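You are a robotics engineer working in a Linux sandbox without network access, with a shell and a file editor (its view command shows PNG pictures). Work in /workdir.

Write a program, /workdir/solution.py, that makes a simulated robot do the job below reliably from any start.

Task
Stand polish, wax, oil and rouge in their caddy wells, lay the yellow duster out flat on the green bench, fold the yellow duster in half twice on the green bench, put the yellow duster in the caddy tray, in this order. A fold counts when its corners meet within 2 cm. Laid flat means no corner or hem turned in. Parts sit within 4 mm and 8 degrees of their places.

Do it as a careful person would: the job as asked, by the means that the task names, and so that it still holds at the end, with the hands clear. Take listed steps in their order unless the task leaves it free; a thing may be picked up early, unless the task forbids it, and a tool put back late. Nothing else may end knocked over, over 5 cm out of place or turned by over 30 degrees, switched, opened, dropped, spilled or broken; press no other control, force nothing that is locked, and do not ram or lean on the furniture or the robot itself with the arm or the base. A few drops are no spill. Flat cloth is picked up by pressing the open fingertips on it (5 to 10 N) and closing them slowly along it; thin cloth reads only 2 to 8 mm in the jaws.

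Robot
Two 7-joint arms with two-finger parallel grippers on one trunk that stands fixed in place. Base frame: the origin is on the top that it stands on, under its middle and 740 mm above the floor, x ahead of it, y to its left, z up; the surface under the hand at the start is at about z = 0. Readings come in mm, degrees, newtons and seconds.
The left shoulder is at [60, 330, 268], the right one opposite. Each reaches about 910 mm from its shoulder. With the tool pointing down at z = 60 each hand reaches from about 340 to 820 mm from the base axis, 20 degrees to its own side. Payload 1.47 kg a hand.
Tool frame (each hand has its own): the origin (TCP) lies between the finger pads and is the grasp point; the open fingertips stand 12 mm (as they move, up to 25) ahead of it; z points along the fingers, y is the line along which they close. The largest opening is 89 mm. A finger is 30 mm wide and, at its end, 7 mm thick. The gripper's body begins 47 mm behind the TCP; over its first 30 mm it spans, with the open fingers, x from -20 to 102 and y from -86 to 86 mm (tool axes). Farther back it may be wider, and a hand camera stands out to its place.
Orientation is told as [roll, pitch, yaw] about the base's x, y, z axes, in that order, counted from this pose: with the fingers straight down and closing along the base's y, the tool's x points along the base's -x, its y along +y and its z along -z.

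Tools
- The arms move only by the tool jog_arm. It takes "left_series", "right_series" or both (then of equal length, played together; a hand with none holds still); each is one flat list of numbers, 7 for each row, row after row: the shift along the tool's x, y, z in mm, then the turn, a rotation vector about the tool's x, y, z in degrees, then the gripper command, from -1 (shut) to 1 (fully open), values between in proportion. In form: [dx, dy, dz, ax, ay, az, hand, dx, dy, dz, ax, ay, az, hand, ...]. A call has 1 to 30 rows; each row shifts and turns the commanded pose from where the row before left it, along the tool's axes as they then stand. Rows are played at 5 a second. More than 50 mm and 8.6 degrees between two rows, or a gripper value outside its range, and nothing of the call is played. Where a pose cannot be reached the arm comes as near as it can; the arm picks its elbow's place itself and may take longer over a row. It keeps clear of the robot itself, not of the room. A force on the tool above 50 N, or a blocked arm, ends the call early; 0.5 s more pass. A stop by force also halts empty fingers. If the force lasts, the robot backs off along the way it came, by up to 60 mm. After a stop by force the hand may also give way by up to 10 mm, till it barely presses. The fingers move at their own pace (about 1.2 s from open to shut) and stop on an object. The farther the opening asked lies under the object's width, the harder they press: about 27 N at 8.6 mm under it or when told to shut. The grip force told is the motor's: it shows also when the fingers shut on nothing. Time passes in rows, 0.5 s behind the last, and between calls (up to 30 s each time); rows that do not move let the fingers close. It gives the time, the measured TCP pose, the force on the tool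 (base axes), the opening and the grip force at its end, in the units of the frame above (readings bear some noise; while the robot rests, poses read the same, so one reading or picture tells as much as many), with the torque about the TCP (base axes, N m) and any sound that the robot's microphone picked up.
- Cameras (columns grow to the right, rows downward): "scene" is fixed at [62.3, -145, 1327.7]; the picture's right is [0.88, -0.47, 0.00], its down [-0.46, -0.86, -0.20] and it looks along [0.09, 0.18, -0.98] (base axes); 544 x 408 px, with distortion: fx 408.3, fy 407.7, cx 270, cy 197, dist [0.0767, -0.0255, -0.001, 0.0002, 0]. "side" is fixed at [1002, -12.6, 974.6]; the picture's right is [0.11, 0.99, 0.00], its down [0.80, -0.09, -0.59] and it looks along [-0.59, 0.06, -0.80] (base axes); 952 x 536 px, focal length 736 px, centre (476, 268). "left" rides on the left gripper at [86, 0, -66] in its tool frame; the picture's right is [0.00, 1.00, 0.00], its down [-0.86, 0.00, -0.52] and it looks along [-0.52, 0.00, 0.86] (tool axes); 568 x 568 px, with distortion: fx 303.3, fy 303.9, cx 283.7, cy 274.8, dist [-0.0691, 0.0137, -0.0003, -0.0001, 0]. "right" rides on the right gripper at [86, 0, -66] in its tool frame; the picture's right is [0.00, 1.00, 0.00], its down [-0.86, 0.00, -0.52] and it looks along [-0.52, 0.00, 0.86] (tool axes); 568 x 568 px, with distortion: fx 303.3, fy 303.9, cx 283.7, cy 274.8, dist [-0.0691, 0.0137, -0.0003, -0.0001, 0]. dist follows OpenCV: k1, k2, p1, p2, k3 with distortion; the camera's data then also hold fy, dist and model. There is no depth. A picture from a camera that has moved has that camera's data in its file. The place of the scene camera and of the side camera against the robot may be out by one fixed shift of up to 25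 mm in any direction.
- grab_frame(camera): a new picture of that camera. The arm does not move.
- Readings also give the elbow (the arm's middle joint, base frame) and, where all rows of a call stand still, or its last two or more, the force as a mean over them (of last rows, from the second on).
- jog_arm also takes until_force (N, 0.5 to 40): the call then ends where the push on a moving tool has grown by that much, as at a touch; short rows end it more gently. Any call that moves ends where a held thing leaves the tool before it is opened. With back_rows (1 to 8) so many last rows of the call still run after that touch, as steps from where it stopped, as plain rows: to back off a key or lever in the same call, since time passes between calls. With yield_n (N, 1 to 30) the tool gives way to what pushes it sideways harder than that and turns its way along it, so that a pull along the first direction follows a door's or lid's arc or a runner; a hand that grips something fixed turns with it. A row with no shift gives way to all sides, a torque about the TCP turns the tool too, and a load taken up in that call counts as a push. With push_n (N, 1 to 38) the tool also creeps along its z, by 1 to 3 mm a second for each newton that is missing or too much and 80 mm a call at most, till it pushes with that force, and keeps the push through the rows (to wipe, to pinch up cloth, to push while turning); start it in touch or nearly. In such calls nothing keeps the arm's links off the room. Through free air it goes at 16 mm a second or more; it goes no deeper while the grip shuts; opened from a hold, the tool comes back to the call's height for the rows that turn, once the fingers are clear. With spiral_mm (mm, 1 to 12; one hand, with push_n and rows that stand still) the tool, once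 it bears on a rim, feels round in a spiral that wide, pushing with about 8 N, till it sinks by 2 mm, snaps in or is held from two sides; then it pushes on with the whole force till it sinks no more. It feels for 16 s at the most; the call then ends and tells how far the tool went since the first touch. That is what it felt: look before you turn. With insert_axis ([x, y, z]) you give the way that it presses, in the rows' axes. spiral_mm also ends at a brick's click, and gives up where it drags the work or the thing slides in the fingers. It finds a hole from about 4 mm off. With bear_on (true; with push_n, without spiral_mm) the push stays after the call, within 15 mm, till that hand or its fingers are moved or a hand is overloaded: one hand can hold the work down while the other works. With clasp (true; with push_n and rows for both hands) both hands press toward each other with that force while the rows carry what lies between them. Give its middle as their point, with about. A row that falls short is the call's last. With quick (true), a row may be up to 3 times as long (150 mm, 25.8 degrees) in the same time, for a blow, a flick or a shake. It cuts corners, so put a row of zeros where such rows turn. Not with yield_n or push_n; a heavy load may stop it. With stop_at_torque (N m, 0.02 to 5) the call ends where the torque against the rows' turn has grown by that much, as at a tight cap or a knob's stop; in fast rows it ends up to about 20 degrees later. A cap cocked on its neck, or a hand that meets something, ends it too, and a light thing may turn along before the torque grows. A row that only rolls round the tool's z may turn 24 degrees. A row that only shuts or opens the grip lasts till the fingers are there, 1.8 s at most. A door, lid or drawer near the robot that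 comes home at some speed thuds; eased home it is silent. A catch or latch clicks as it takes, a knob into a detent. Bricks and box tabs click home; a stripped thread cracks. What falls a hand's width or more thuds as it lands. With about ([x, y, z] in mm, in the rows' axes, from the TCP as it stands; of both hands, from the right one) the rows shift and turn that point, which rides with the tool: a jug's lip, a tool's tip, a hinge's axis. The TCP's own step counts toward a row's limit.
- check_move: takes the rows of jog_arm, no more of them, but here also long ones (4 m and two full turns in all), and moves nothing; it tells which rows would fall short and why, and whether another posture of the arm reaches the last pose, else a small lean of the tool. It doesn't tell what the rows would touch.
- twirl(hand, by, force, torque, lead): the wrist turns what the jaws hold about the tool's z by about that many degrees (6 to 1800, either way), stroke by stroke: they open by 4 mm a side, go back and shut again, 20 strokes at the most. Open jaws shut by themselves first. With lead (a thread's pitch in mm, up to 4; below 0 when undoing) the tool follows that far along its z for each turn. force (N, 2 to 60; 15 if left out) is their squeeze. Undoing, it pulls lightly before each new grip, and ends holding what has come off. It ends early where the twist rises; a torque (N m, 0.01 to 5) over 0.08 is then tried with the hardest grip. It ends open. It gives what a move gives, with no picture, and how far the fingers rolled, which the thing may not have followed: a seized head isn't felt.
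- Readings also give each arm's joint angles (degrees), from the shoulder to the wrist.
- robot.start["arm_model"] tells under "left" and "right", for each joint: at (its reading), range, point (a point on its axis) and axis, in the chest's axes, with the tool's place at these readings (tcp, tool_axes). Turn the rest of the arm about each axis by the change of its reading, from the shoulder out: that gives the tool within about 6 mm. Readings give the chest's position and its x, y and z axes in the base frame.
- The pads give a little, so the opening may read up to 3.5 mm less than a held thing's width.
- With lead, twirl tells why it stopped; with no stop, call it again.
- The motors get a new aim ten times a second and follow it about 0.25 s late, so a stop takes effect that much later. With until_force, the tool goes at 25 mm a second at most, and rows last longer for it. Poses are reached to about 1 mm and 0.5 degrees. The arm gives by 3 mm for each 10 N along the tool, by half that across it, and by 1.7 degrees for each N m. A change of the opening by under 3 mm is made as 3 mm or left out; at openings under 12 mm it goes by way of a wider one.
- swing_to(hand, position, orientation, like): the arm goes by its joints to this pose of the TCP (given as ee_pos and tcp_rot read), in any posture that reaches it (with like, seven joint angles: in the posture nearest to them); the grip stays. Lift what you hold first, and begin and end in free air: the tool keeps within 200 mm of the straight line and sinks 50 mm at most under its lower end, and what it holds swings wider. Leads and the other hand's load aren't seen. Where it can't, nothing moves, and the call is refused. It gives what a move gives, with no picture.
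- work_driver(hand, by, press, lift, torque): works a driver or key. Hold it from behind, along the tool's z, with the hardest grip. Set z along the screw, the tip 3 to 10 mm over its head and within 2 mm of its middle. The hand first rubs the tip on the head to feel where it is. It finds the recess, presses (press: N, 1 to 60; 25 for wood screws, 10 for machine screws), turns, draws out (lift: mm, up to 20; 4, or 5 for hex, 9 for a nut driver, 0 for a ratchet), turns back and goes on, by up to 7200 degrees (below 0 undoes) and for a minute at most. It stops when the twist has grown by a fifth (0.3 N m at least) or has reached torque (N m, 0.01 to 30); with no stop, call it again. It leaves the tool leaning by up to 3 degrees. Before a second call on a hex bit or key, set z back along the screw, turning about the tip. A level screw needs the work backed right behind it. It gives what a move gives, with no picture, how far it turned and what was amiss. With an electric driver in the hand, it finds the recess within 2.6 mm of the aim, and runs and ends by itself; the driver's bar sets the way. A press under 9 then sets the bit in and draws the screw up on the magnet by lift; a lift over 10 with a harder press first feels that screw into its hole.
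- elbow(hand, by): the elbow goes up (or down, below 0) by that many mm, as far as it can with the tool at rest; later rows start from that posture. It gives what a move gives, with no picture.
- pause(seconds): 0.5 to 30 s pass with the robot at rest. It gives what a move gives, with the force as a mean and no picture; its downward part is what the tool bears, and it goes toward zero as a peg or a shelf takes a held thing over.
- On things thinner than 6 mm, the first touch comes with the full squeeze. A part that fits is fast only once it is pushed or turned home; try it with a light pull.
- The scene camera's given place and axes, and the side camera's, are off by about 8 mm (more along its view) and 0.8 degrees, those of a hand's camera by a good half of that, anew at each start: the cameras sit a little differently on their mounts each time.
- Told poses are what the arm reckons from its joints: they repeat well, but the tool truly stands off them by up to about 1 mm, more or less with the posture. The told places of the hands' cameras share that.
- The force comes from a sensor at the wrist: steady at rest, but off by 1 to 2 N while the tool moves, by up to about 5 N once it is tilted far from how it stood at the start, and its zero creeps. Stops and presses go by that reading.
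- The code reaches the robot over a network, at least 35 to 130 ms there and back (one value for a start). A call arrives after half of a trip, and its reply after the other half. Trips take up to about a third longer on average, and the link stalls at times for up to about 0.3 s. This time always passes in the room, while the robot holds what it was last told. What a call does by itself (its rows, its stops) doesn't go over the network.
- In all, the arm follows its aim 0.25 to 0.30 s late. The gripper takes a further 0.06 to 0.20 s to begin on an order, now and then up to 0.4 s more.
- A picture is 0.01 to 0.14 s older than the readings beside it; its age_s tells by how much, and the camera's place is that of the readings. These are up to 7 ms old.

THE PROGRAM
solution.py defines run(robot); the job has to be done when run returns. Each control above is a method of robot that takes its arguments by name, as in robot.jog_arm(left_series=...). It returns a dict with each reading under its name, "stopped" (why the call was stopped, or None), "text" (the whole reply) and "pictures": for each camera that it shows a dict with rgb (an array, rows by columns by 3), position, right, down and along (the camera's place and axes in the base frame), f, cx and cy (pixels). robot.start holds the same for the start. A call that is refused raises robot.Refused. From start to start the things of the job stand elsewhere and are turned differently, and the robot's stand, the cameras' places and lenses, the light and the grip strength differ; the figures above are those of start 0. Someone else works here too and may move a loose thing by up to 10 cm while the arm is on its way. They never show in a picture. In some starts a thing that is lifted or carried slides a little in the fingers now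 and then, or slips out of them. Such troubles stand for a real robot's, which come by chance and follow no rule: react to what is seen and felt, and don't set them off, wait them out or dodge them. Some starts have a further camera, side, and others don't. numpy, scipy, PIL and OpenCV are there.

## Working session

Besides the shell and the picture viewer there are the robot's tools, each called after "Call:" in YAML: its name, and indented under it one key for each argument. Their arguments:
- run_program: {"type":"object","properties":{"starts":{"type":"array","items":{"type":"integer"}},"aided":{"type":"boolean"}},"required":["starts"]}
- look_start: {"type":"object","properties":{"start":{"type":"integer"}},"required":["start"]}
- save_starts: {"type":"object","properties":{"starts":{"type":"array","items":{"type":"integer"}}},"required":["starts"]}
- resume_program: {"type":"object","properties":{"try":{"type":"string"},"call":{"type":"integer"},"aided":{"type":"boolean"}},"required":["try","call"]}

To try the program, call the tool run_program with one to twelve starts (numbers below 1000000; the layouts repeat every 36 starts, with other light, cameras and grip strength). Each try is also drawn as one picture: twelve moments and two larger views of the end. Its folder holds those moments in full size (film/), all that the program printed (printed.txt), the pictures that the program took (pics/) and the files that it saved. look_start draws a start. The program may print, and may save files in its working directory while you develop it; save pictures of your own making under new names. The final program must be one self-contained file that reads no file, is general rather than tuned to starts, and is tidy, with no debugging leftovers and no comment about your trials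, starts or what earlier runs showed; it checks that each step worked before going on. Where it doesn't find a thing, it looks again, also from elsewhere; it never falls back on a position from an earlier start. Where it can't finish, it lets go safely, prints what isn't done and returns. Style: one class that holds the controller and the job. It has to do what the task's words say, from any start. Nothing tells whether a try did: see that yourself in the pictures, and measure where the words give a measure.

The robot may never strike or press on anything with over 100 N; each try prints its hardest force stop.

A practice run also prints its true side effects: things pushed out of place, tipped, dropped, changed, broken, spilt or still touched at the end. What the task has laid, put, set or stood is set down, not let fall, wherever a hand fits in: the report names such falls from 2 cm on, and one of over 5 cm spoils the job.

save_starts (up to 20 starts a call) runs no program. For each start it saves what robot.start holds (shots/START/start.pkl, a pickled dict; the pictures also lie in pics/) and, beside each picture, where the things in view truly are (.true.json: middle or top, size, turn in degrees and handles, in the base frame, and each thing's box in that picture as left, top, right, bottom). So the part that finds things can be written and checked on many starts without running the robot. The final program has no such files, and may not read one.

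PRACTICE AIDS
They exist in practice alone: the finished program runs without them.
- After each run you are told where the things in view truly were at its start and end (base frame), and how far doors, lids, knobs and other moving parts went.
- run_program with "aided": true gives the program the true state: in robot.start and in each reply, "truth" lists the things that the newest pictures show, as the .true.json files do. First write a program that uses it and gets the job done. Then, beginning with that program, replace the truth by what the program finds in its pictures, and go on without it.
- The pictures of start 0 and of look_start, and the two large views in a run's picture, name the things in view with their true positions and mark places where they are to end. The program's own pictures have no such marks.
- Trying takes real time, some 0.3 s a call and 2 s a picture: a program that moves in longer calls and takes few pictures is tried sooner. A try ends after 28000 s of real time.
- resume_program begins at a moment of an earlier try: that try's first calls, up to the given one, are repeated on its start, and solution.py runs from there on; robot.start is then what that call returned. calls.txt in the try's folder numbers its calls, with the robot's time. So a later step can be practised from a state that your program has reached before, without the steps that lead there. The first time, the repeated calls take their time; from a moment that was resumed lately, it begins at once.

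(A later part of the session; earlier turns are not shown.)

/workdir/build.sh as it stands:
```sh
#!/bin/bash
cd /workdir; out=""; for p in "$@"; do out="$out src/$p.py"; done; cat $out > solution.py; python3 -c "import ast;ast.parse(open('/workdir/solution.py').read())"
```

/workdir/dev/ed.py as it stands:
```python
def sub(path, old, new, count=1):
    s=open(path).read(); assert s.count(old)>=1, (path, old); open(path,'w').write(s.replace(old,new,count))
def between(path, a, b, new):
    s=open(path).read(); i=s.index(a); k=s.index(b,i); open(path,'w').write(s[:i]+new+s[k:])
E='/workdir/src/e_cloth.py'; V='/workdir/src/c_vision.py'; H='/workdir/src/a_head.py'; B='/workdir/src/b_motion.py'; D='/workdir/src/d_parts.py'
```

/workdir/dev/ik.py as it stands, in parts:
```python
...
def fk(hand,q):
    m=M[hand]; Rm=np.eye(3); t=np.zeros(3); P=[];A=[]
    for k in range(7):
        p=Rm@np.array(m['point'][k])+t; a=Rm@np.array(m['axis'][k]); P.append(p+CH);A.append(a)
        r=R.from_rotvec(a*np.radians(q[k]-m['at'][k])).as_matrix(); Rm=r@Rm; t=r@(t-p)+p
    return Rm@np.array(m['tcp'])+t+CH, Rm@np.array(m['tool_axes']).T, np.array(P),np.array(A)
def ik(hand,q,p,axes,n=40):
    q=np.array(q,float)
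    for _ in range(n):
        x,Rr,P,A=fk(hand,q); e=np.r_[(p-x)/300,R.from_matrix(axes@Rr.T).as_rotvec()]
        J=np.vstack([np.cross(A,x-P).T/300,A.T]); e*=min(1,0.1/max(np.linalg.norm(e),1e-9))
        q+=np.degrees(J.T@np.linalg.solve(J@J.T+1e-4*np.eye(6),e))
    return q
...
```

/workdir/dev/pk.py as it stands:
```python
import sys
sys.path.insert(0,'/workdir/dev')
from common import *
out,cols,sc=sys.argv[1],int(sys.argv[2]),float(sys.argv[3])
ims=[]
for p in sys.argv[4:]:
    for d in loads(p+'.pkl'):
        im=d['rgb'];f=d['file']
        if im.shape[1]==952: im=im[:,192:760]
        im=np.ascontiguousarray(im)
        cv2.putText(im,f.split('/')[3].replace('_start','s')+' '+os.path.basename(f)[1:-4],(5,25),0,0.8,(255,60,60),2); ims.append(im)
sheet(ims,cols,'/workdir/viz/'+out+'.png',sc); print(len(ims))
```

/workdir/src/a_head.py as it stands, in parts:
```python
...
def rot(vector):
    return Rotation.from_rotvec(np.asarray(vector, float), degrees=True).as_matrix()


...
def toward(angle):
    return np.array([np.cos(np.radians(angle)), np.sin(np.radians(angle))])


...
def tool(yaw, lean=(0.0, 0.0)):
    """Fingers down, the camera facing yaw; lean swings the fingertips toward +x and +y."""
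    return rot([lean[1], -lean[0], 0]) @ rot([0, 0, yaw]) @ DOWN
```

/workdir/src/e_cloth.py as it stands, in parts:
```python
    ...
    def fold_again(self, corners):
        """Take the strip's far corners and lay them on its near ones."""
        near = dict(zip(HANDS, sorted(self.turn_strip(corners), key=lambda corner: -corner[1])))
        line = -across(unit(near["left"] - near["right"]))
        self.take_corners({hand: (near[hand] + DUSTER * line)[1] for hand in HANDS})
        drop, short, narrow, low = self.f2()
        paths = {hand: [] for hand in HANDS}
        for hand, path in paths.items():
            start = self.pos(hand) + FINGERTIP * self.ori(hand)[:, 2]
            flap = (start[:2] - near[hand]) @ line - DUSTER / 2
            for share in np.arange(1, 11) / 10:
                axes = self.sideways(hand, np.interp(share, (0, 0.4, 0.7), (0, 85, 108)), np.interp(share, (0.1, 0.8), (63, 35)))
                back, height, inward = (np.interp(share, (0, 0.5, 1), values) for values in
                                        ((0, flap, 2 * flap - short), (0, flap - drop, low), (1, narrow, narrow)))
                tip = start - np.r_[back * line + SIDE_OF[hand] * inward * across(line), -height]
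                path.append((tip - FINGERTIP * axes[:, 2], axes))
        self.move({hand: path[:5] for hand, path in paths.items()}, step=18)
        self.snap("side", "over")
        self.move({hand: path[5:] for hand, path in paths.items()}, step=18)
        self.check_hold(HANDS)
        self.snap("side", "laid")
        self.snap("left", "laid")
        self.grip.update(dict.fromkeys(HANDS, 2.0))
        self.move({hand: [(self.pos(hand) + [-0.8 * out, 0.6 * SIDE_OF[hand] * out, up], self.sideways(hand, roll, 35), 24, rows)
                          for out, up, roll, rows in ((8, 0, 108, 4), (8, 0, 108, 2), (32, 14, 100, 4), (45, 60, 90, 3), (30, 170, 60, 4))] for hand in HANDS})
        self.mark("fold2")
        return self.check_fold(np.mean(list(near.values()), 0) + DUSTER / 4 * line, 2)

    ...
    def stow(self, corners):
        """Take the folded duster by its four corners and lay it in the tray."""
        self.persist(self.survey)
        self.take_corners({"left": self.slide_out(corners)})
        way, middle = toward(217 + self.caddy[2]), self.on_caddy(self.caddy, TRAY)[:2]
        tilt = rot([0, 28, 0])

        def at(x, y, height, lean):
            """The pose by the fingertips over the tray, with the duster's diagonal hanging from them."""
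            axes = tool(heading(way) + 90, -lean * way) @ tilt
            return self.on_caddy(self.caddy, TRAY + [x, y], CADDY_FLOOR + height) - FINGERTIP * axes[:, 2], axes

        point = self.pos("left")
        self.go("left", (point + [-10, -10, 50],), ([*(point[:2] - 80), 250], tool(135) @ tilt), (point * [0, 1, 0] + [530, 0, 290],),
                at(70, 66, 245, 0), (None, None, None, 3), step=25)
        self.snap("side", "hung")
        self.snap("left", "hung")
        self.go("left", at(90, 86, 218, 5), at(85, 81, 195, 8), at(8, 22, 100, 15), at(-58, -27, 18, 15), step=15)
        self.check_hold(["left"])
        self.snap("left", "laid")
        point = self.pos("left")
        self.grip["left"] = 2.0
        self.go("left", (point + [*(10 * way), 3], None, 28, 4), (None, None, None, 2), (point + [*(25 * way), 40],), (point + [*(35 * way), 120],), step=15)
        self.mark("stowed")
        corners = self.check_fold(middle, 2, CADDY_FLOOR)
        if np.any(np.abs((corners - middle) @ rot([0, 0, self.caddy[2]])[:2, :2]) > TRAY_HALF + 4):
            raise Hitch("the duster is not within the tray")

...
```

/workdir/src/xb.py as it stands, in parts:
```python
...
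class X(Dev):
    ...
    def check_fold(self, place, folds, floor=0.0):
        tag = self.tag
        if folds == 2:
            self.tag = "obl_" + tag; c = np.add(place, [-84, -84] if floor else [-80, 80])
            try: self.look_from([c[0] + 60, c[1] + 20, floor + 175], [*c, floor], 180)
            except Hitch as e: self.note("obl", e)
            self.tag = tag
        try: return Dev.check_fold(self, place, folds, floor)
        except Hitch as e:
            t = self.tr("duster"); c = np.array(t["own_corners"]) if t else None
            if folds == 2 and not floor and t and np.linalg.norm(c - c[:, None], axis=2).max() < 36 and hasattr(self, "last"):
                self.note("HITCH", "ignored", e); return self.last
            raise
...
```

```bash
cd /workdir; cat runs/050_start13/log.txt; cat runs/050_start13/printed.txt | tail;  python3 dev/pk.py n2 3 0.9 '050_start13/p01[7-9]*' '050_start13/p0[2-9]*'
```

```text
[0 430s 0r] VARIANT {'f2': [18, 20, 6, 17], 'stop': 1}
[11 453s 83r] TRUE turned [[621, 89, -30], [307, 85, 3], [304, 86, 1], [617, 87, -32]] 8.0 50.0 max 318.5
[11 453s 83r] turned [[305.0, -81.0], [603.0, -76.9], [605.3, 88.4], [304.2, 85.9]] 3.3 3.4
[14 465s 108r] snap under [[638, 84, 24], [307, 85, 3], [304, 86, 1], [635, 83, 22]] 25.0 0.5
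[15 468s 123r] pinched [['left', [627.4, 71.9, 14.6], [0.5, -2.6, 0.2], 2.9], ['right', [627.6, -63.6, 14.5], [-0.6, 2.7, 1.1], 2.9]]
[16 468s 125r] snap clamped [[638, 85, 23], [308, 85, 3], [305, 86, 1], [635, 83, 21]] 23.0 0.5
[16 468s 125r] F2 [18, 20, 6, 17]
[18 472s 151r] snap over [[475, 71, 170], [308, 85, 3], [305, 86, 1], [475, 68, 169]] 170.0 0.3
[20 475s 174r] snap laid [[341, 63, 58], [307, 85, 3], [305, 87, 1], [340, 59, 56]] 58.0 0.2
[21 475s 176r] snap laid [[341, 63, 58], [307, 85, 3], [305, 86, 1], [340, 59, 57]] 58.0 0.2
[26 484s 201r] TRUE fold2 [[308, 88, 10], [307, 86, 3], [305, 87, 1], [310, 84, 13]] 28.0 25.0 max 13.3
[26 484s 201r] folded [[305.0, -79.8], [449.8, -76.7], [467.5, 95.9], [306.6, 91.7]] excess [-20.2, -4.1, 6.5, 8.4] blunt 5.6 wavy 5.6 rough 14.699999809265137
[26 484s 201r] HITCH ignored the duster's corners do not meet
5
```

View /workdir/viz/n2.png

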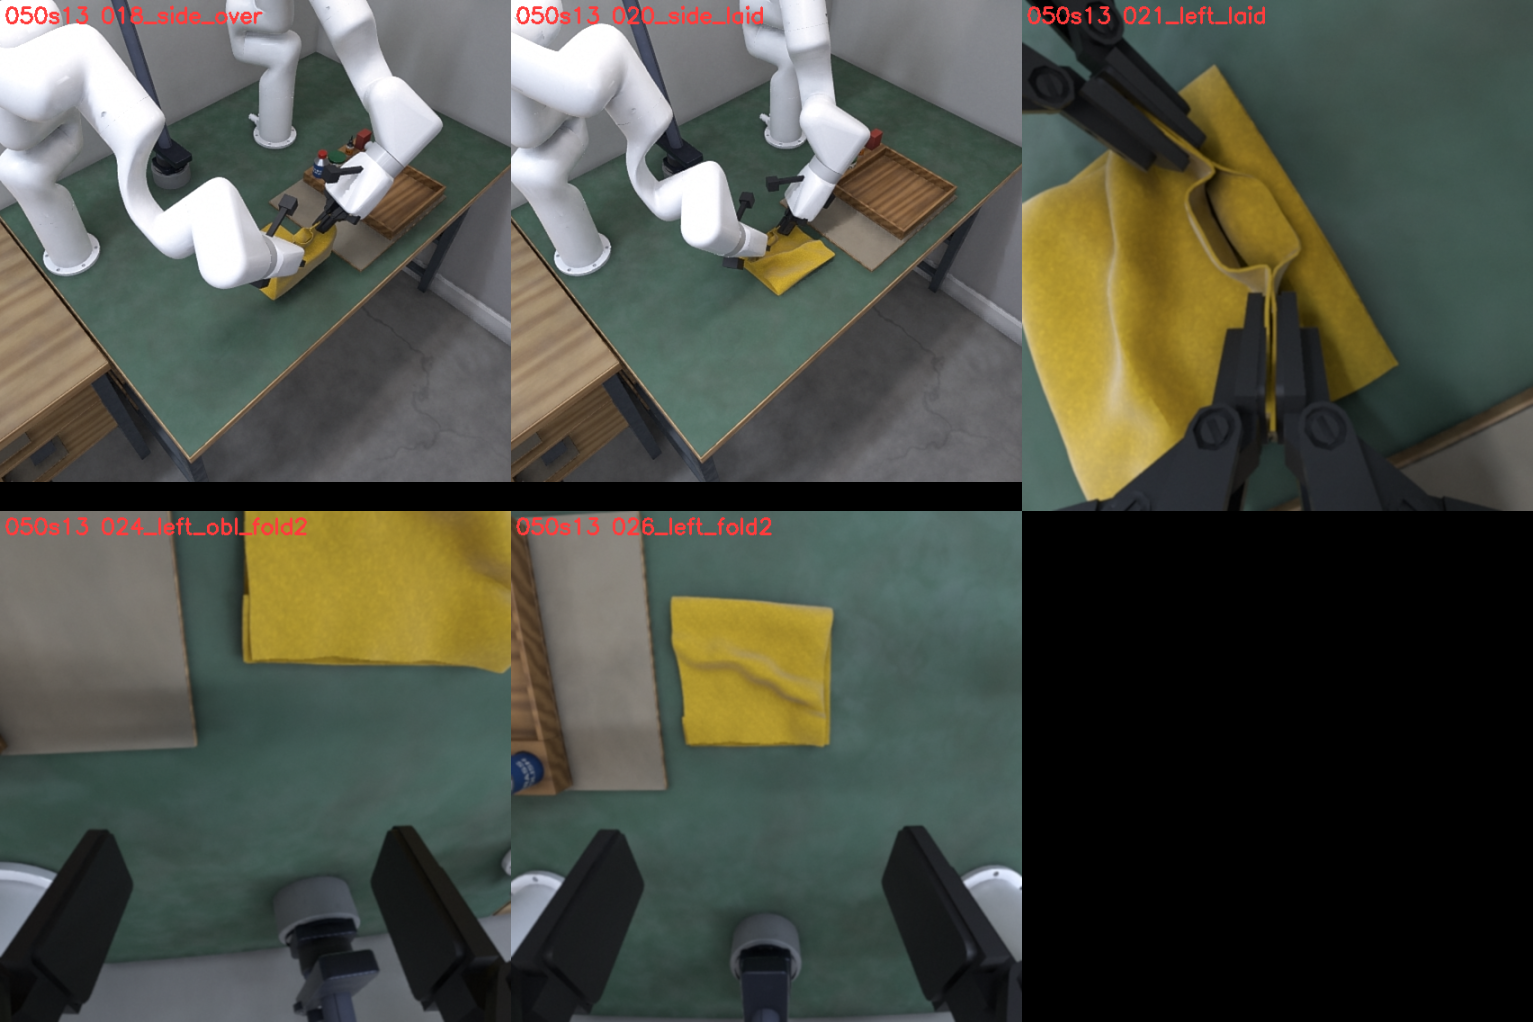

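```bash
cd /workdir; python3 - <<'EOF'
import sys; sys.path.insert(0,'dev')
from ed import *
sub(E,'flap - drop, low','flap - drop[hand == "right"], low')
EOF
./build.sh a_head b_motion c_vision c2_parts d_parts e_cloth dev xb xs xr
printf 'f2=((35,60),20,5,17),stop=1\nf2=((60,80),20,5,17),stop=1\n' > exp/queue.txt
```

```text
(no output)
```

Call:
resume_program:
  try: "025_start13"
  call: 184
  aided: true

```text
start 13: the program ran to its end; ended at 485 s after 26 calls; force stops 0; side effects: none; picture: runs/051_start13/film.png
truly, at the start (base frame, mm): small oil bottle middle [512.0, 170.0, 53.0], turned 90.0 degrees; brass polish bottle middle [366.0, 156.0, 57.0], turned -159.0 degrees; wax tin middle [533.0, 103.0, 30.0], turned -108.0 degrees; red rouge bar middle [438.0, 134.0, 44.0], turned -45.0 degrees; yellow duster middle [378.0, -71.0, 21.0], its own corners [[414.0, -21.0, 2.0], [493.0, -63.0, 1.0], [342.0, -51.0, 44.0], [289.0, -4.0, 1.0]], 22% lying open; green bench top [200.0, 195.0, 0.0], turned -90.0 degrees; caddy tray top [429.0, 351.0, 14.0], turned 90.0 degrees; oak polishing caddy middle [400.0, 351.0, 25.0], turned 90.0 degrees; polishing board middle [400.0, 295.0, 5.0], turned 90.0 degrees
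truly, at the end (base frame, mm): small oil bottle middle [291.0, 381.0, 58.0], turned -166.0 degrees; brass polish bottle middle [290.0, 266.0, 62.0], turned -9.0 degrees; wax tin middle [292.0, 328.0, 39.0], turned 55.0 degrees; red rouge bar middle [292.0, 436.0, 49.0], turned 90.0 degrees; yellow duster middle [385.0, 9.0, 4.0], its own corners [[310.0, 90.0, 5.0], [304.0, 87.0, 3.0], [302.0, 88.0, 1.0], [312.0, 86.0, 9.0]], 26% lying open; green bench top [200.0, 195.0, 0.0], turned -90.0 degrees; caddy tray top [429.0, 351.0, 14.0], turned 90.0 degrees; polishing board middle [400.0, 295.0, 5.0], turned 90.0 degrees; oak polishing caddy middle [400.0, 351.0, 25.0], turned 90.0 degrees
```

Call:
resume_program:
  try: "025_start13"
  call: 184
  aided: true

```text
start 13: the program ran to its end; ended at 486 s after 26 calls; force stops 0; side effects: none; picture: runs/052_start13/film.png
truly, at the start (base frame, mm): small oil bottle middle [512.0, 170.0, 53.0], turned 90.0 degrees; brass polish bottle middle [366.0, 156.0, 57.0], turned -159.0 degrees; wax tin middle [533.0, 103.0, 30.0], turned -108.0 degrees; red rouge bar middle [438.0, 134.0, 44.0], turned -45.0 degrees; yellow duster middle [378.0, -71.0, 21.0], its own corners [[414.0, -21.0, 2.0], [493.0, -63.0, 1.0], [342.0, -51.0, 44.0], [289.0, -4.0, 1.0]], 22% lying open; green bench top [200.0, 195.0, 0.0], turned -90.0 degrees; caddy tray top [429.0, 351.0, 14.0], turned 90.0 degrees; oak polishing caddy middle [400.0, 351.0, 25.0], turned 90.0 degrees; polishing board middle [400.0, 295.0, 5.0], turned 90.0 degrees
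truly, at the end (base frame, mm): small oil bottle middle [291.0, 381.0, 58.0], turned -166.0 degrees; brass polish bottle middle [290.0, 266.0, 62.0], turned -9.0 degrees; wax tin middle [292.0, 328.0, 39.0], turned 55.0 degrees; red rouge bar middle [292.0, 436.0, 49.0], turned 90.0 degrees; yellow duster middle [385.0, 9.0, 4.0], its own corners [[308.0, 91.0, 6.0], [306.0, 85.0, 3.0], [304.0, 86.0, 1.0], [312.0, 87.0, 10.0]], 27% lying open; green bench top [200.0, 195.0, 0.0], turned -90.0 degrees; caddy tray top [429.0, 351.0, 14.0], turned 90.0 degrees; polishing board middle [400.0, 295.0, 5.0], turned 90.0 degrees; oak polishing caddy middle [400.0, 351.0, 25.0], turned 90.0 degrees
```

```bash
cd /workdir; grep -hE "F2|laid|fold2|folded|HITCH" runs/05[12]_start13/log.txt;  python3 dev/pk.py n2 4 0.7 '051_start13/p02*' '052_start13/p02*'
```

```text
[16 468s 138r] F2 [[35, 60], 20, 5, 17]
[20 474s 191r] snap laid [[343, 64, 57], [304, 87, 3], [302, 88, 1], [342, 60, 56]] 57.0 0.3
[21 474s 194r] snap laid [[343, 64, 57], [304, 87, 3], [302, 88, 1], [342, 60, 56]] 57.0 0.3
[26 484s 225r] TRUE fold2 [[310, 90, 5], [304, 87, 3], [302, 88, 1], [312, 86, 9]] 18.0 26.0 max 13.0
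[26 484s 225r] folded [[301.0, -78.7], [463.7, -80.3], [467.2, 93.3], [303.9, 89.7]] excess [-2.3, -1.7, 3.4, 8.6] blunt 4.9 wavy 4.9 rough 13.399999618530273
[16 469s 132r] F2 [[60, 80], 20, 5, 17]
[20 476s 185r] snap laid [[342, 66, 59], [306, 85, 3], [304, 86, 1], [340, 62, 58]] 59.0 0.3
[21 476s 187r] snap laid [[341, 66, 59], [306, 85, 3], [304, 86, 1], [340, 62, 58]] 59.0 0.3
[26 486s 215r] TRUE fold2 [[308, 91, 6], [306, 85, 3], [304, 86, 1], [312, 87, 10]] 18.0 27.0 max 12.1
[26 486s 215r] folded [[304.5, -79.5], [464.5, -79.0], [467.4, 93.1], [305.4, 90.6]] excess [-4.9, -3.0, 5.2, 7.1] blunt 4.1 wavy 3.3 rough 13.0
8
```

View /workdir/viz/n2.png

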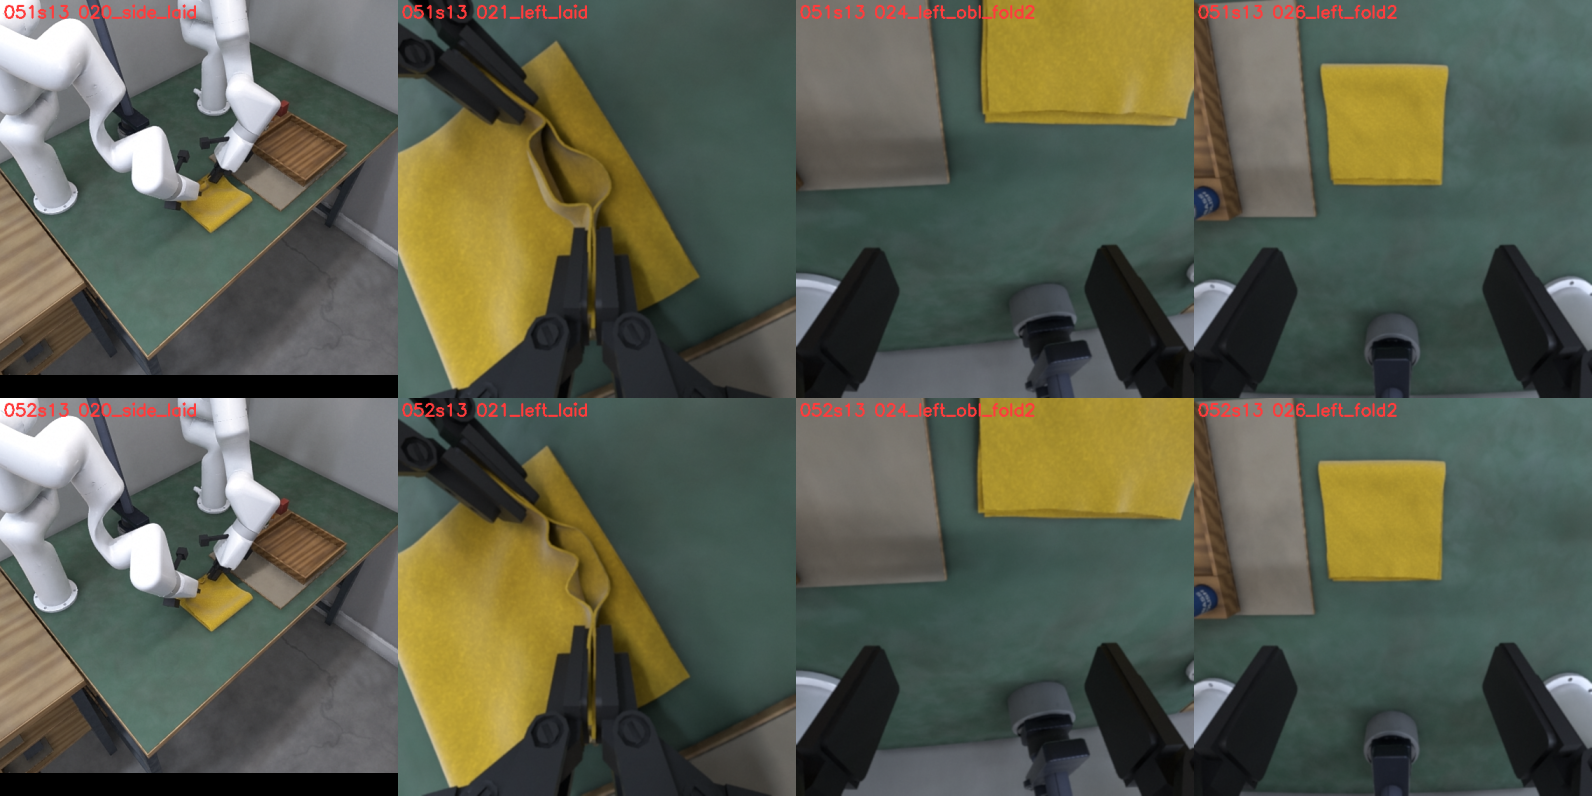

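```bash
cd /workdir/dev; cat > ik3.py <<'EOF'
from ik import *
g={}; exec(open('/workdir/src/a_head.py').read(),g); rot,tool,toward=g['rot'],g['tool'],g['toward']
def follow(q,P):
    out=[]
    for (p0,a0),(p1,a1) in zip(P,P[1:]):
        rv=R.from_matrix(a1@a0.T).as_rotvec()
        for s in np.linspace(0,1,16)[1:]: q=ik('left',q,p0+s*(p1-p0),R.from_rotvec(s*rv).as_matrix()@a0,6)
        out.append('%s e%d'%(np.round(q[4:]).astype(int).tolist(),fk('left',q)[2][3][0]))
    return out
for cy in (351,301):
 for way_a,yaw,back in ((217,307,0),(217,290,20),(217,280,20),(37,127,0),(323,53,0),(323,233,0)):
    way=toward(way_a); side=np.array([-way[1],way[0]]); T=rot([0,28,0])
    def at(along,h,lean,dy=0):
        axes=tool(yaw-dy,-lean*way)@T; return np.r_[np.array([429,cy])+along*way,14+h]-25*axes[:,2],axes
    q0=[11.2, -1.5, 1.5, 109.2, -3.8, 73.9, 65.1]; x,Rr,_,_=fk('left',q0)
    P=[(x,Rr),at(-96,245,0),at(-120,218,5),at(-20,100,15),at(62,18,15),at(87,58,15,back),at(97,138,15,2*back)]
    print(cy,way_a,yaw,*follow(q0,P))
EOF
python3 ik3.py
```

```text
351 217 307 [-21, 92, 132] e160 [-24, 84, 136] e165 [-33, 63, 163] e118 [-34, 53, 178] e133 [-29, 60, 175] e90 [-24, 74, 169] e36
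351 217 290 [-25, 84, 120] e128 [-29, 76, 125] e135 [-41, 59, 155] e101 [-44, 52, 172] e125 [-45, 55, 159] e60 [-41, 62, 133] e-37
351 217 280 [-28, 78, 113] e107 [-32, 71, 118] e117 [-46, 56, 150] e89 [-49, 51, 169] e119 [-49, 52, 154] e46 [-44, 58, 125] e-57
351 37 127 [-7, 62, -44] e-140 [-5, 62, -43] e-144 [0, 45, -65] e7 [-3, 37, -72] e109 [-1, 45, -71] e105 [4, 57, -70] e85
351 323 53 [2, 95, -141] e22 [-2, 94, -141] e26 [19, 84, -148] e182 [32, 81, -149] e257 [31, 87, -146] e252 [28, 97, -141] e235
351 323 233 [-27, 64, 65] e-147 [-29, 64, 64] e-150 [-38, 50, 89] e42 [-50, 48, 106] e175 [-45, 53, 100] e164 [-37, 63, 90] e126
301 217 307 [-19, 94, 137] e164 [-22, 86, 140] e168 [-30, 66, 167] e128 [-30, 56, 181] e145 [-26, 63, 179] e107 [-21, 76, 174] e59
301 217 290 [-24, 87, 125] e134 [-28, 79, 129] e140 [-38, 63, 159] e113 [-39, 56, 175] e139 [-41, 59, 162] e83 [-38, 65, 138] e-3
301 217 280 [-26, 82, 118] e114 [-31, 74, 122] e122 [-42, 60, 154] e103 [-44, 55, 171] e134 [-45, 57, 157] e72 [-40, 61, 131] e-21
301 37 127 [-4, 57, -37] e-127 [-2, 57, -36] e-129 [5, 40, -62] e16 [6, 32, -73] e125 [7, 40, -72] e116 [12, 53, -71] e90
301 323 53 [3, 92, -133] e10 [0, 92, -133] e12 [20, 82, -142] e170 [33, 79, -144] e248 [32, 85, -141] e244 [29, 95, -136] e228
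301 323 233 [-23, 67, 72] e-138 [-25, 68, 72] e-141 [-35, 54, 94] e55 [-48, 52, 109] e187 [-43, 58, 104] e178 [-36, 67, 95] e143
```

```bash
cd /workdir/dev; cat >> ik3.py <<'EOF'
print()
for cy in (351,301):
 for dy in (0,8):
    way=toward(307); T=rot([0,28,0])
    def at(x,y,h,lean):
        axes=tool(37+dy,-lean*way)@T; return np.r_[np.array([429+x,cy+y]),14+h]-25*axes[:,2],axes
    q0=[-3.1, 62.1, 19.4, 76.9, 51.4, 65.3, -39.4]; x,Rr,_,_=fk('left',q0)
    P=[(x,Rr),(x+[-10,-10,50],Rr),(x*[1,1,0]+[-80,-80,250],tool(135)@T),(np.array([500,150,290]),tool(90)@T),at(-66,70,245,0),at(-86,90,218,5),at(-22,8,100,15),at(27,-58,18,15),at(42,-78,58,15),at(48,-86,138,15)]
    print(cy,dy,*follow(q0,P))
EOF
python3 ik3.py | tail -4
```

```text
351 0 [53, 65, -37] e327 [4, 31, -11] e146 [30, 66, -92] e82 [5, 99, -164] e74 [0, 96, -163] e73 [5, 82, -149] e172 [10, 74, -145] e241 [11, 80, -142] e234 [10, 92, -139] e214
351 8 [53, 65, -37] e327 [4, 31, -11] e146 [30, 66, -92] e82 [7, 98, -158] e67 [3, 95, -158] e65 [7, 80, -143] e161 [13, 71, -140] e232 [13, 77, -136] e225 [12, 88, -133] e202
301 0 [53, 65, -37] e327 [4, 31, -11] e146 [30, 66, -92] e82 [8, 98, -158] e59 [3, 95, -157] e57 [7, 81, -144] e168 [12, 74, -140] e241 [12, 80, -137] e236 [12, 91, -134] e216
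301 8 [53, 65, -37] e327 [4, 31, -11] e146 [30, 66, -92] e82 [10, 96, -152] e50 [5, 94, -151] e48 [9, 79, -138] e157 [15, 70, -135] e232 [14, 76, -131] e225 [14, 88, -128] e204
```

```bash
cd /workdir; python3 - <<'EOF'
import sys; sys.path.insert(0,'dev')
from ed import *
sub(E,'toward(217 + self.caddy[2])','toward(307 + self.caddy[2])')
sub(E,'''([*(point[:2] - 80), 250], tool(135) @ tilt), (point * [0, 1, 0] + [530, 0, 290],),
                at(70, 66, 245, 0), (None''','''([*(point[:2] - 80), 260], tool(110) @ tilt), (point * [0, 1, 0] + [500, 0, 310], tool(80) @ tilt),
                at(-50, 60, 275, 0), at(-66, 70, 250, 0), (None''')
sub(E,'at(90, 86, 218, 5), at(85, 81, 195, 8), at(8, 22, 100, 15), at(-58, -27, 18, 15)','at(-86, 90, 222, 5), at(-81, 85, 199, 8), at(-20, 6, 102, 15), at(31, -62, 18, 15)')
x='/workdir/src/xb.py'
sub(x,'[-84, -84] if floor','[84, -84] if floor')
EOF
./build.sh a_head b_motion c_vision c2_parts d_parts e_cloth dev xb xs xr
printf 'f2=((50,70),16,5,17),stop=0\n' > exp/queue.txt
```

```text
(no output)
```

Call:
resume_program:
  try: "025_start13"
  call: 184
  aided: true

```text
start 13: the program ran to its end; ended at 557 s after 58 calls; force stops 0; side effects: none; picture: runs/053_start13/film.png
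truly, at the start (base frame, mm): small oil bottle middle [512.0, 170.0, 53.0], turned 90.0 degrees; brass polish bottle middle [366.0, 156.0, 57.0], turned -159.0 degrees; wax tin middle [533.0, 103.0, 30.0], turned -108.0 degrees; red rouge bar middle [438.0, 134.0, 44.0], turned -45.0 degrees; yellow duster middle [378.0, -71.0, 21.0], its own corners [[414.0, -21.0, 2.0], [493.0, -63.0, 1.0], [342.0, -51.0, 44.0], [289.0, -4.0, 1.0]], 22% lying open; green bench top [200.0, 195.0, 0.0], turned -90.0 degrees; caddy tray top [429.0, 351.0, 14.0], turned 90.0 degrees; oak polishing caddy middle [400.0, 351.0, 25.0], turned 90.0 degrees; polishing board middle [400.0, 295.0, 5.0], turned 90.0 degrees
truly, at the end (base frame, mm): small oil bottle middle [291.0, 381.0, 58.0], turned -166.0 degrees; brass polish bottle middle [290.0, 266.0, 62.0], turned -9.0 degrees; wax tin middle [292.0, 328.0, 39.0], turned 55.0 degrees; red rouge bar middle [292.0, 436.0, 49.0], turned 90.0 degrees; yellow duster middle [440.0, 345.0, 18.0], its own corners [[506.0, 258.0, 21.0], [506.0, 256.0, 17.0], [509.0, 254.0, 15.0], [501.0, 263.0, 23.0]], 26% lying open; green bench top [200.0, 195.0, 0.0], turned -90.0 degrees; caddy tray top [429.0, 351.0, 14.0], turned 90.0 degrees; oak polishing caddy middle [400.0, 351.0, 25.0], turned 90.0 degrees; polishing board middle [400.0, 295.0, 5.0], turned 90.0 degrees
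```

```bash
cd /workdir; cat runs/053_start13/log.txt; tail -9 runs/053_start13/moves.txt | cut -c1-150;  python3 dev/pk.py n2 4 0.7 '053_start13/p02[4-6]*' '053_start13/p0[4-9]*'
```

```text
[0 430s 0r] VARIANT {'f2': [[50, 70], 16, 5, 17], 'stop': 0}
[7 448s 70r] AGAIN lift_off stopped in row 2 (right hand): the held thing left the tool; the commanded pose is now the measured one
[12 454s 85r] TRUE turned [[621, 90, -30], [307, 86, 3], [305, 87, 1], [617, 88, -32]] 7.0 49.0 max 317.5
[12 454s 86r] turned [[304.5, -79.5], [603.0, -76.5], [604.8, 89.4], [305.1, 87.0]] 3.6 3.7
[15 468s 123r] snap under [[638, 84, 24], [307, 86, 3], [305, 87, 1], [636, 82, 21]] 24.0 0.5
[16 470s 140r] pinched [['left', [626.8, 70.6, 14.7], [0.6, -2.0, 0.3], 2.9], ['right', [628.3, -65.3, 15.0], [-0.8, 2.1, 1.0], 2.9]]
[17 470s 143r] snap clamped [[638, 85, 24], [307, 86, 3], [305, 87, 1], [636, 83, 21]] 24.0 0.5
[17 470s 143r] F2 [[50, 70], 16, 5, 17]
[19 474s 179r] snap over [[476, 73, 137], [307, 86, 3], [304, 87, 1], [476, 69, 137]] 137.0 0.3
[21 477s 205r] snap laid [[338, 67, 59], [305, 87, 3], [303, 88, 1], [337, 63, 58]] 59.0 0.3
[22 477s 208r] snap laid [[339, 67, 59], [305, 87, 3], [303, 88, 1], [337, 63, 58]] 59.0 0.3
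[27 487s 244r] TRUE fold2 [[304, 90, 6], [305, 87, 3], [303, 88, 1], [307, 86, 9]] 17.0 26.0 max 9.2
[27 487s 244r] folded [[303.0, -78.4], [466.0, -78.7], [467.2, 94.9], [304.6, 89.0]] excess [-2.3, -2.0, 2.4, 8.6] blunt 4.3 wavy 3.8 rough 7.300000190734863
[33 498s 266r] caddy [400.0, 350.4, -0.1] [3.0, 0.1, 17.0, 0.3, -0.3, 0.8] 75.5
[41 515s 348r] snap slid [[622, 52, -23], [614, 51, -26], [613, 53, -29], [626, 48, -15]] 17.0 0.2
[45 528s 385r] snap under [[632, 48, 27], [630, 46, 23], [629, 48, 22], [630, 42, 30]] 30.0 0.3
[46 531s 399r] pinched [['left', [628.5, 35.5, 14.8], [1.0, 0.2, 0.6], 4.3]]
[47 531s 402r] snap clamped [[633, 51, 24], [632, 49, 22], [631, 50, 21], [633, 48, 23]] 27.0 0.2
[50 540s 495r] snap hung [[379, 431, 304], [377, 429, 302], [380, 429, 302], [379, 432, 300]] 304.0 0.1
[51 540s 497r] snap hung [[379, 431, 304], [377, 429, 302], [380, 429, 302], [379, 432, 300]] 304.0 0.1
[53 546s 549r] snap laid [[482, 292, 71], [480, 290, 68], [482, 290, 68], [482, 294, 67]] 71.0 0.2
[58 557s 580r] TRUE stowed [[506, 258, 21], [506, 256, 17], [509, 254, 15], [501, 263, 23]] 32.0 26.0 max 14.5
[58 557s 580r] folded [[348.0, 275.3], [507.8, 256.3], [534.8, 421.8], [372.0, 442.1]] excess [-4.1, -0.9, 2.7, 3.6] blunt 7.0 wavy 6.2 rough 8.399999618530273
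[58 557s 580r] STOWED
43 519.9 elbow None ([643.3, 51.7, 63.3], [-2.6, 57.6, 15.3, 75.2, 52.8, 71.5, -16.8], [334.9, 328.1, 381.8], 88.9, [0.3, -0.1, 0.2]) ([369.8, -430.4,
44 528.3 jog_arm None ([623.9, 24.1, 30.9], [-3.1, 59.5, 20.0, 79.2, 51.9, 64.7, -39.2], [338.2, 326.9, 374.0], 40.0, [0.6, 0.2, 0.0]) ([369.8, -430.4
46 530.8 jog_arm None ([628.5, 35.5, 14.8], [-3.5, 62.1, 19.4, 76.8, 51.1, 65.6, -39.6], [343.1, 330.0, 361.2], 4.3, [1.0, 0.2, 0.6]) ([369.8, -430.4,
48 537.9 jog_arm None ([416.6, 320.4, 311.5], [-8.0, -7.1, -1.7, 110.8, 15.8, 97.7, -142.6], [75.0, 333.9, 565.0], 4.3, [0.1, 0.1, -0.3]) ([369.8, -43
49 540.3 jog_arm None ([372.9, 425.9, 287.4], [-12.8, -6.3, -9.0, 113.0, 6.1, 100.4, -164.7], [76.9, 341.9, 565.0], 4.3, [0.2, 0.0, -0.4]) ([369.8, -4
52 546.2 jog_arm None ([473.7, 289.9, 54.6], [-0.6, 28.0, 2.7, 109.1, 5.9, 73.5, -140.4], [244.0, 329.0, 502.2], 4.3, [-0.2, 0.3, 1.1]) ([369.8, -430.
54 550.1 jog_arm None ([494.6, 261.8, 174.0], [0.2, 21.9, 4.9, 97.0, 6.7, 91.2, -135.6], [218.1, 325.0, 520.0], 28.4, [0.3, 0.1, 0.0]) ([369.8, -430.4
55 554.8 jog_arm None ([480.0, 278.6, 134.9], [9.8, 3.1, -5.9, 128.6, 8.4, 55.1, 0.5], [128.0, 323.9, 558.0], 88.9, [0.3, 0.4, 0.0]) ([370.1, -430.7, 
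57 556.7 jog_arm None ([399.5, 351.5, 265.3], [5.5, -40.0, -8.4, 149.4, -5.8, 55.2, 0.6], [-86.9, 352.1, 526.1], 88.9, [0.3, 0.5, -0.1]) ([370.2, -430
9
```

View /workdir/viz/n2.png

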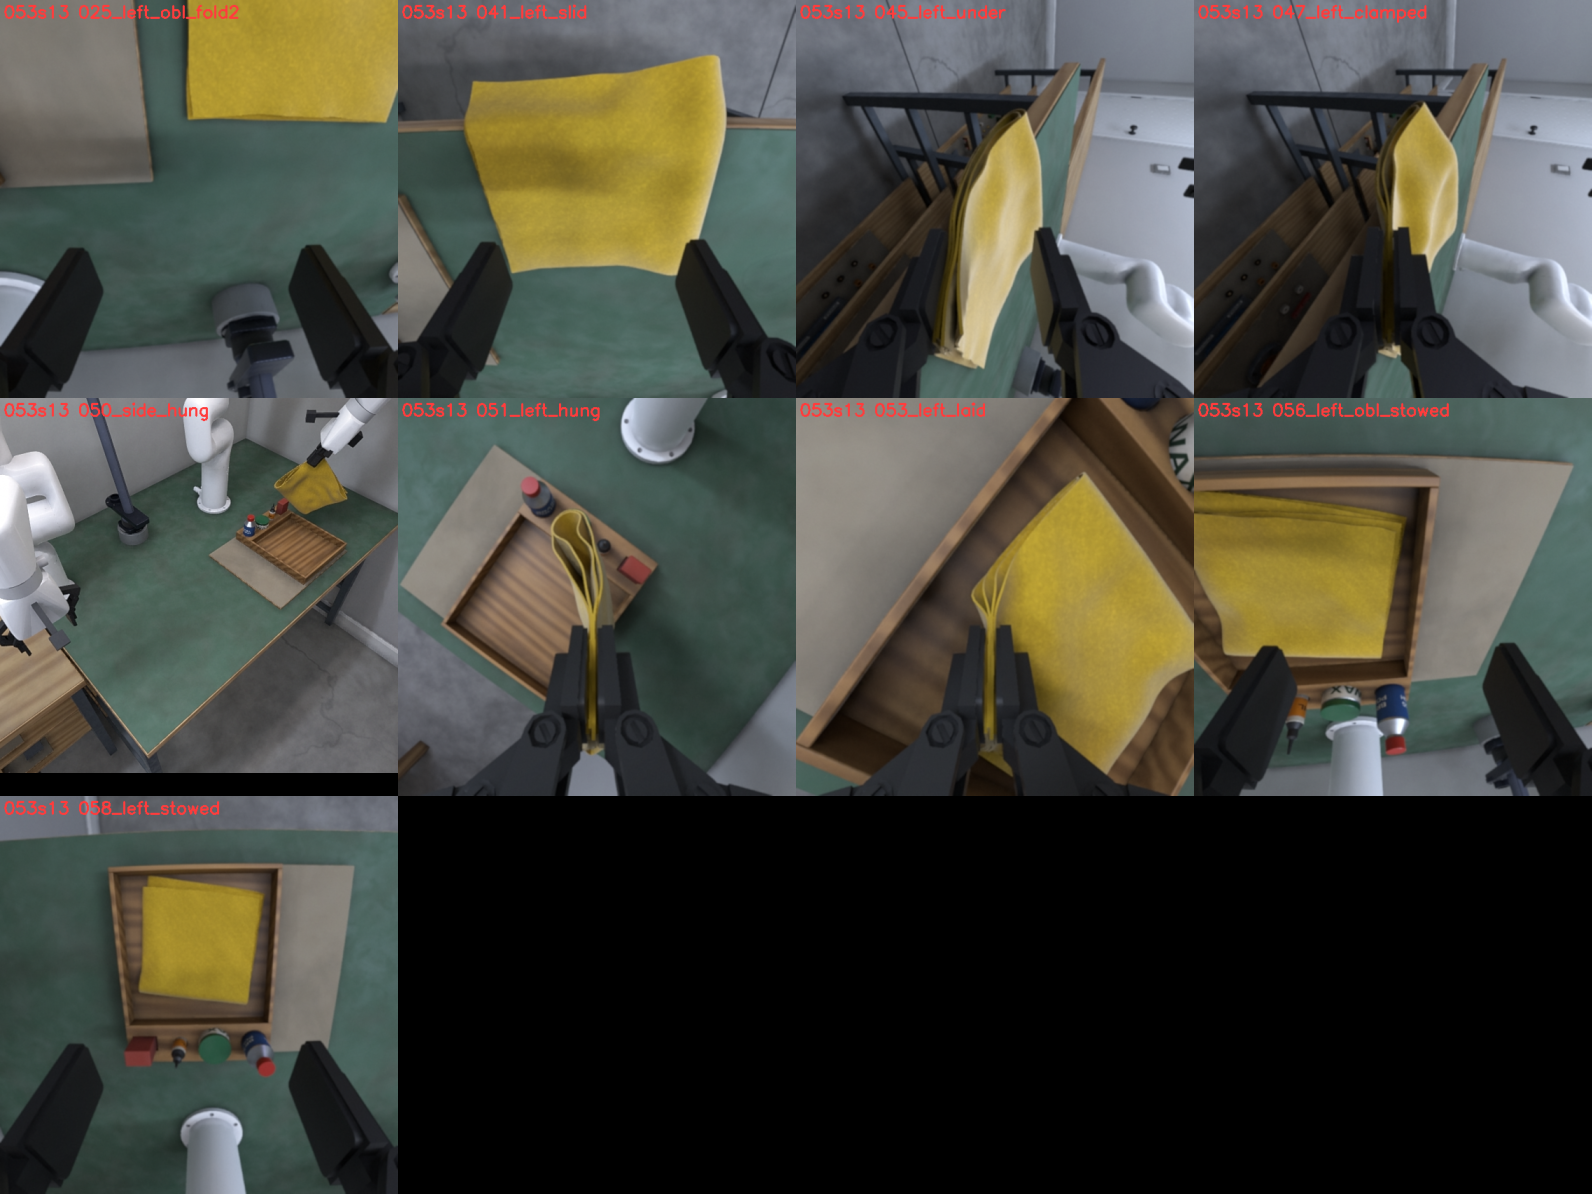

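```bash
cd /workdir; python3 - <<'EOF'
import sys; sys.path.insert(0,'dev')
from ed import *
sub(E,'at(-50, 60, 275, 0), at(-66, 70, 250, 0)','at(-55, 55, 275, 0), at(-78, 64, 250, 0)')
sub(E,'at(-86, 90, 222, 5), at(-81, 85, 199, 8), at(-20, 6, 102, 15), at(31, -62, 18, 15)','at(-100, 83, 222, 5), at(-95, 78, 199, 8), at(-26, 8, 102, 15), at(34, -55, 18, 22)')
sub(E,'toward(307 + self.caddy[2])','toward(311 + self.caddy[2])')
sub(E,'(1, narrow, narrow)','(1, 5, narrow[hand == "right"])')
EOF
cat dev/common.py; cat dev/load_sol.py; ls runs/043_start52; cat runs/043_start52/log.txt
```

```text
import pickle, json, glob, os, numpy as np, cv2
from PIL import Image
def start(i): return pickle.load(open(f'/workdir/shots/{i}/start.pkl','rb'))
def truth(i):
    T={}
    for f in glob.glob(f'/workdir/shots/{i}/pics/*.true.json'):
        for t in json.load(open(f))['things']: T[t['name']]=t
    return T
def sheet(ims,cols,path,scale=1.0):
    ims=[cv2.resize(i,None,fx=scale,fy=scale,interpolation=cv2.INTER_AREA if scale<1 else cv2.INTER_CUBIC) for i in ims]
    h=max(i.shape[0] for i in ims); w=max(i.shape[1] for i in ims)
    rows=(len(ims)+cols-1)//cols
    S=np.zeros((rows*h,cols*w,3),np.uint8)
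    for k,i in enumerate(ims):
        if i.ndim==2: i=np.dstack([i]*3)
        S[k//cols*h:k//cols*h+i.shape[0],k%cols*w:k%cols*w+i.shape[1]]=i
    Image.fromarray(S).save(path)
from scipy.spatial.transform import Rotation
DOWN=np.diag([-1.,1,-1])
def rot(v): return Rotation.from_rotvec(np.asarray(v,float),degrees=True).as_matrix()
def project(p,P):
    C=np.array([p['right'],p['down'],p['along']]); q=(P-p['position'])@C.T
    x=q[...,0]/q[...,2];y=q[...,1]/q[...,2]
    d=p.get('dist'); 
    if d is None: d=[0]*5
    r=x*x+y*y;k=1+r*(d[0]+r*(d[1]+r*d[4]))
    u=x*k+2*d[2]*x*y+d[3]*(r+2*x*x);v=y*k+d[2]*(r+2*y*y)+2*d[3]*x*y
    return np.stack([p['f']*u+p['cx'],p.get('fy',p['f'])*v+p['cy']],-1)
def ortho(p,x0,x1,y0,y1,z,res=1.0):
    X,Y=np.meshgrid(np.arange(x0,x1,res),np.arange(y0,y1,res),indexing='ij')
    uv=project(p,np.stack([X,Y,X*0+z],-1)).astype(np.float32)
    return cv2.remap(p['rgb'],uv[...,0],uv[...,1],cv2.INTER_CUBIC)
def load(f):
    d=pickle.load(open(f,'rb')); d['rgb']=cv2.imdecode(np.frombuffer(d['rgb'],np.uint8),1)[...,::-1].copy(); d['file']=f
    d['T']={t['name']:t for t in d['truth'] or []}
    return d
def loads(pat): return [load(f) for f in sorted(glob.glob('/workdir/runs/'+pat))]
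import sys; sys.path[:0]=['/workdir/dev']
from common import *
def build(*parts):
    ns={'__name__':'sol'}
    exec(compile(''.join(open('/workdir/src/%s.py'%p).read() for p in parts),'sol','exec'),ns); return ns
class FakeRobot:
    start=start(0)
    class Refused(Exception): pass
def view(d):
    d['image']=cv2.GaussianBlur(d['rgb'].astype(np.float32),(0,0),0.7); return d
def job(ns):
    j=ns['CaddyJob'](FakeRobot); j.note=lambda *a:None; j.mark=lambda *a:None; return j
calls.txt
film
film.png
log.txt
moves.txt
p001_scene_a.pkl
p003_scene_b.pkl
p005_scene_c.pkl
p007_scene_d.pkl
p009_scene_e.pkl
p011_scene_f.pkl
pics
printed.txt
solution.py
[1 403s 1r] snap a [[421, 76, 1], [435, -256, 7], [623, -228, 21], [600, 72, 10]] 35.0 0.7
[3 405s 8r] snap b [[462, 89, 1], [516, -237, 7], [627, -182, -199], [560, 125, -132]] 9.0 0.5
[5 406s 13r] snap c [[516, 70, -739], [506, -255, -737], [707, -253, -728], [627, 31, -739]] -702.0 0.6
[7 407s 17r] snap d [[516, 71, -739], [506, -255, -737], [707, -253, -728], [627, 31, -739]] -703.0 0.6
[9 409s 19r] snap e [[516, 71, -739], [506, -255, -737], [707, -253, -728], [627, 31, -739]] -703.0 0.6
[11 412s 23r] snap f [[516, 71, -739], [506, -255, -737], [707, -253, -728], [627, 31, -739]] -703.0 0.6
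```

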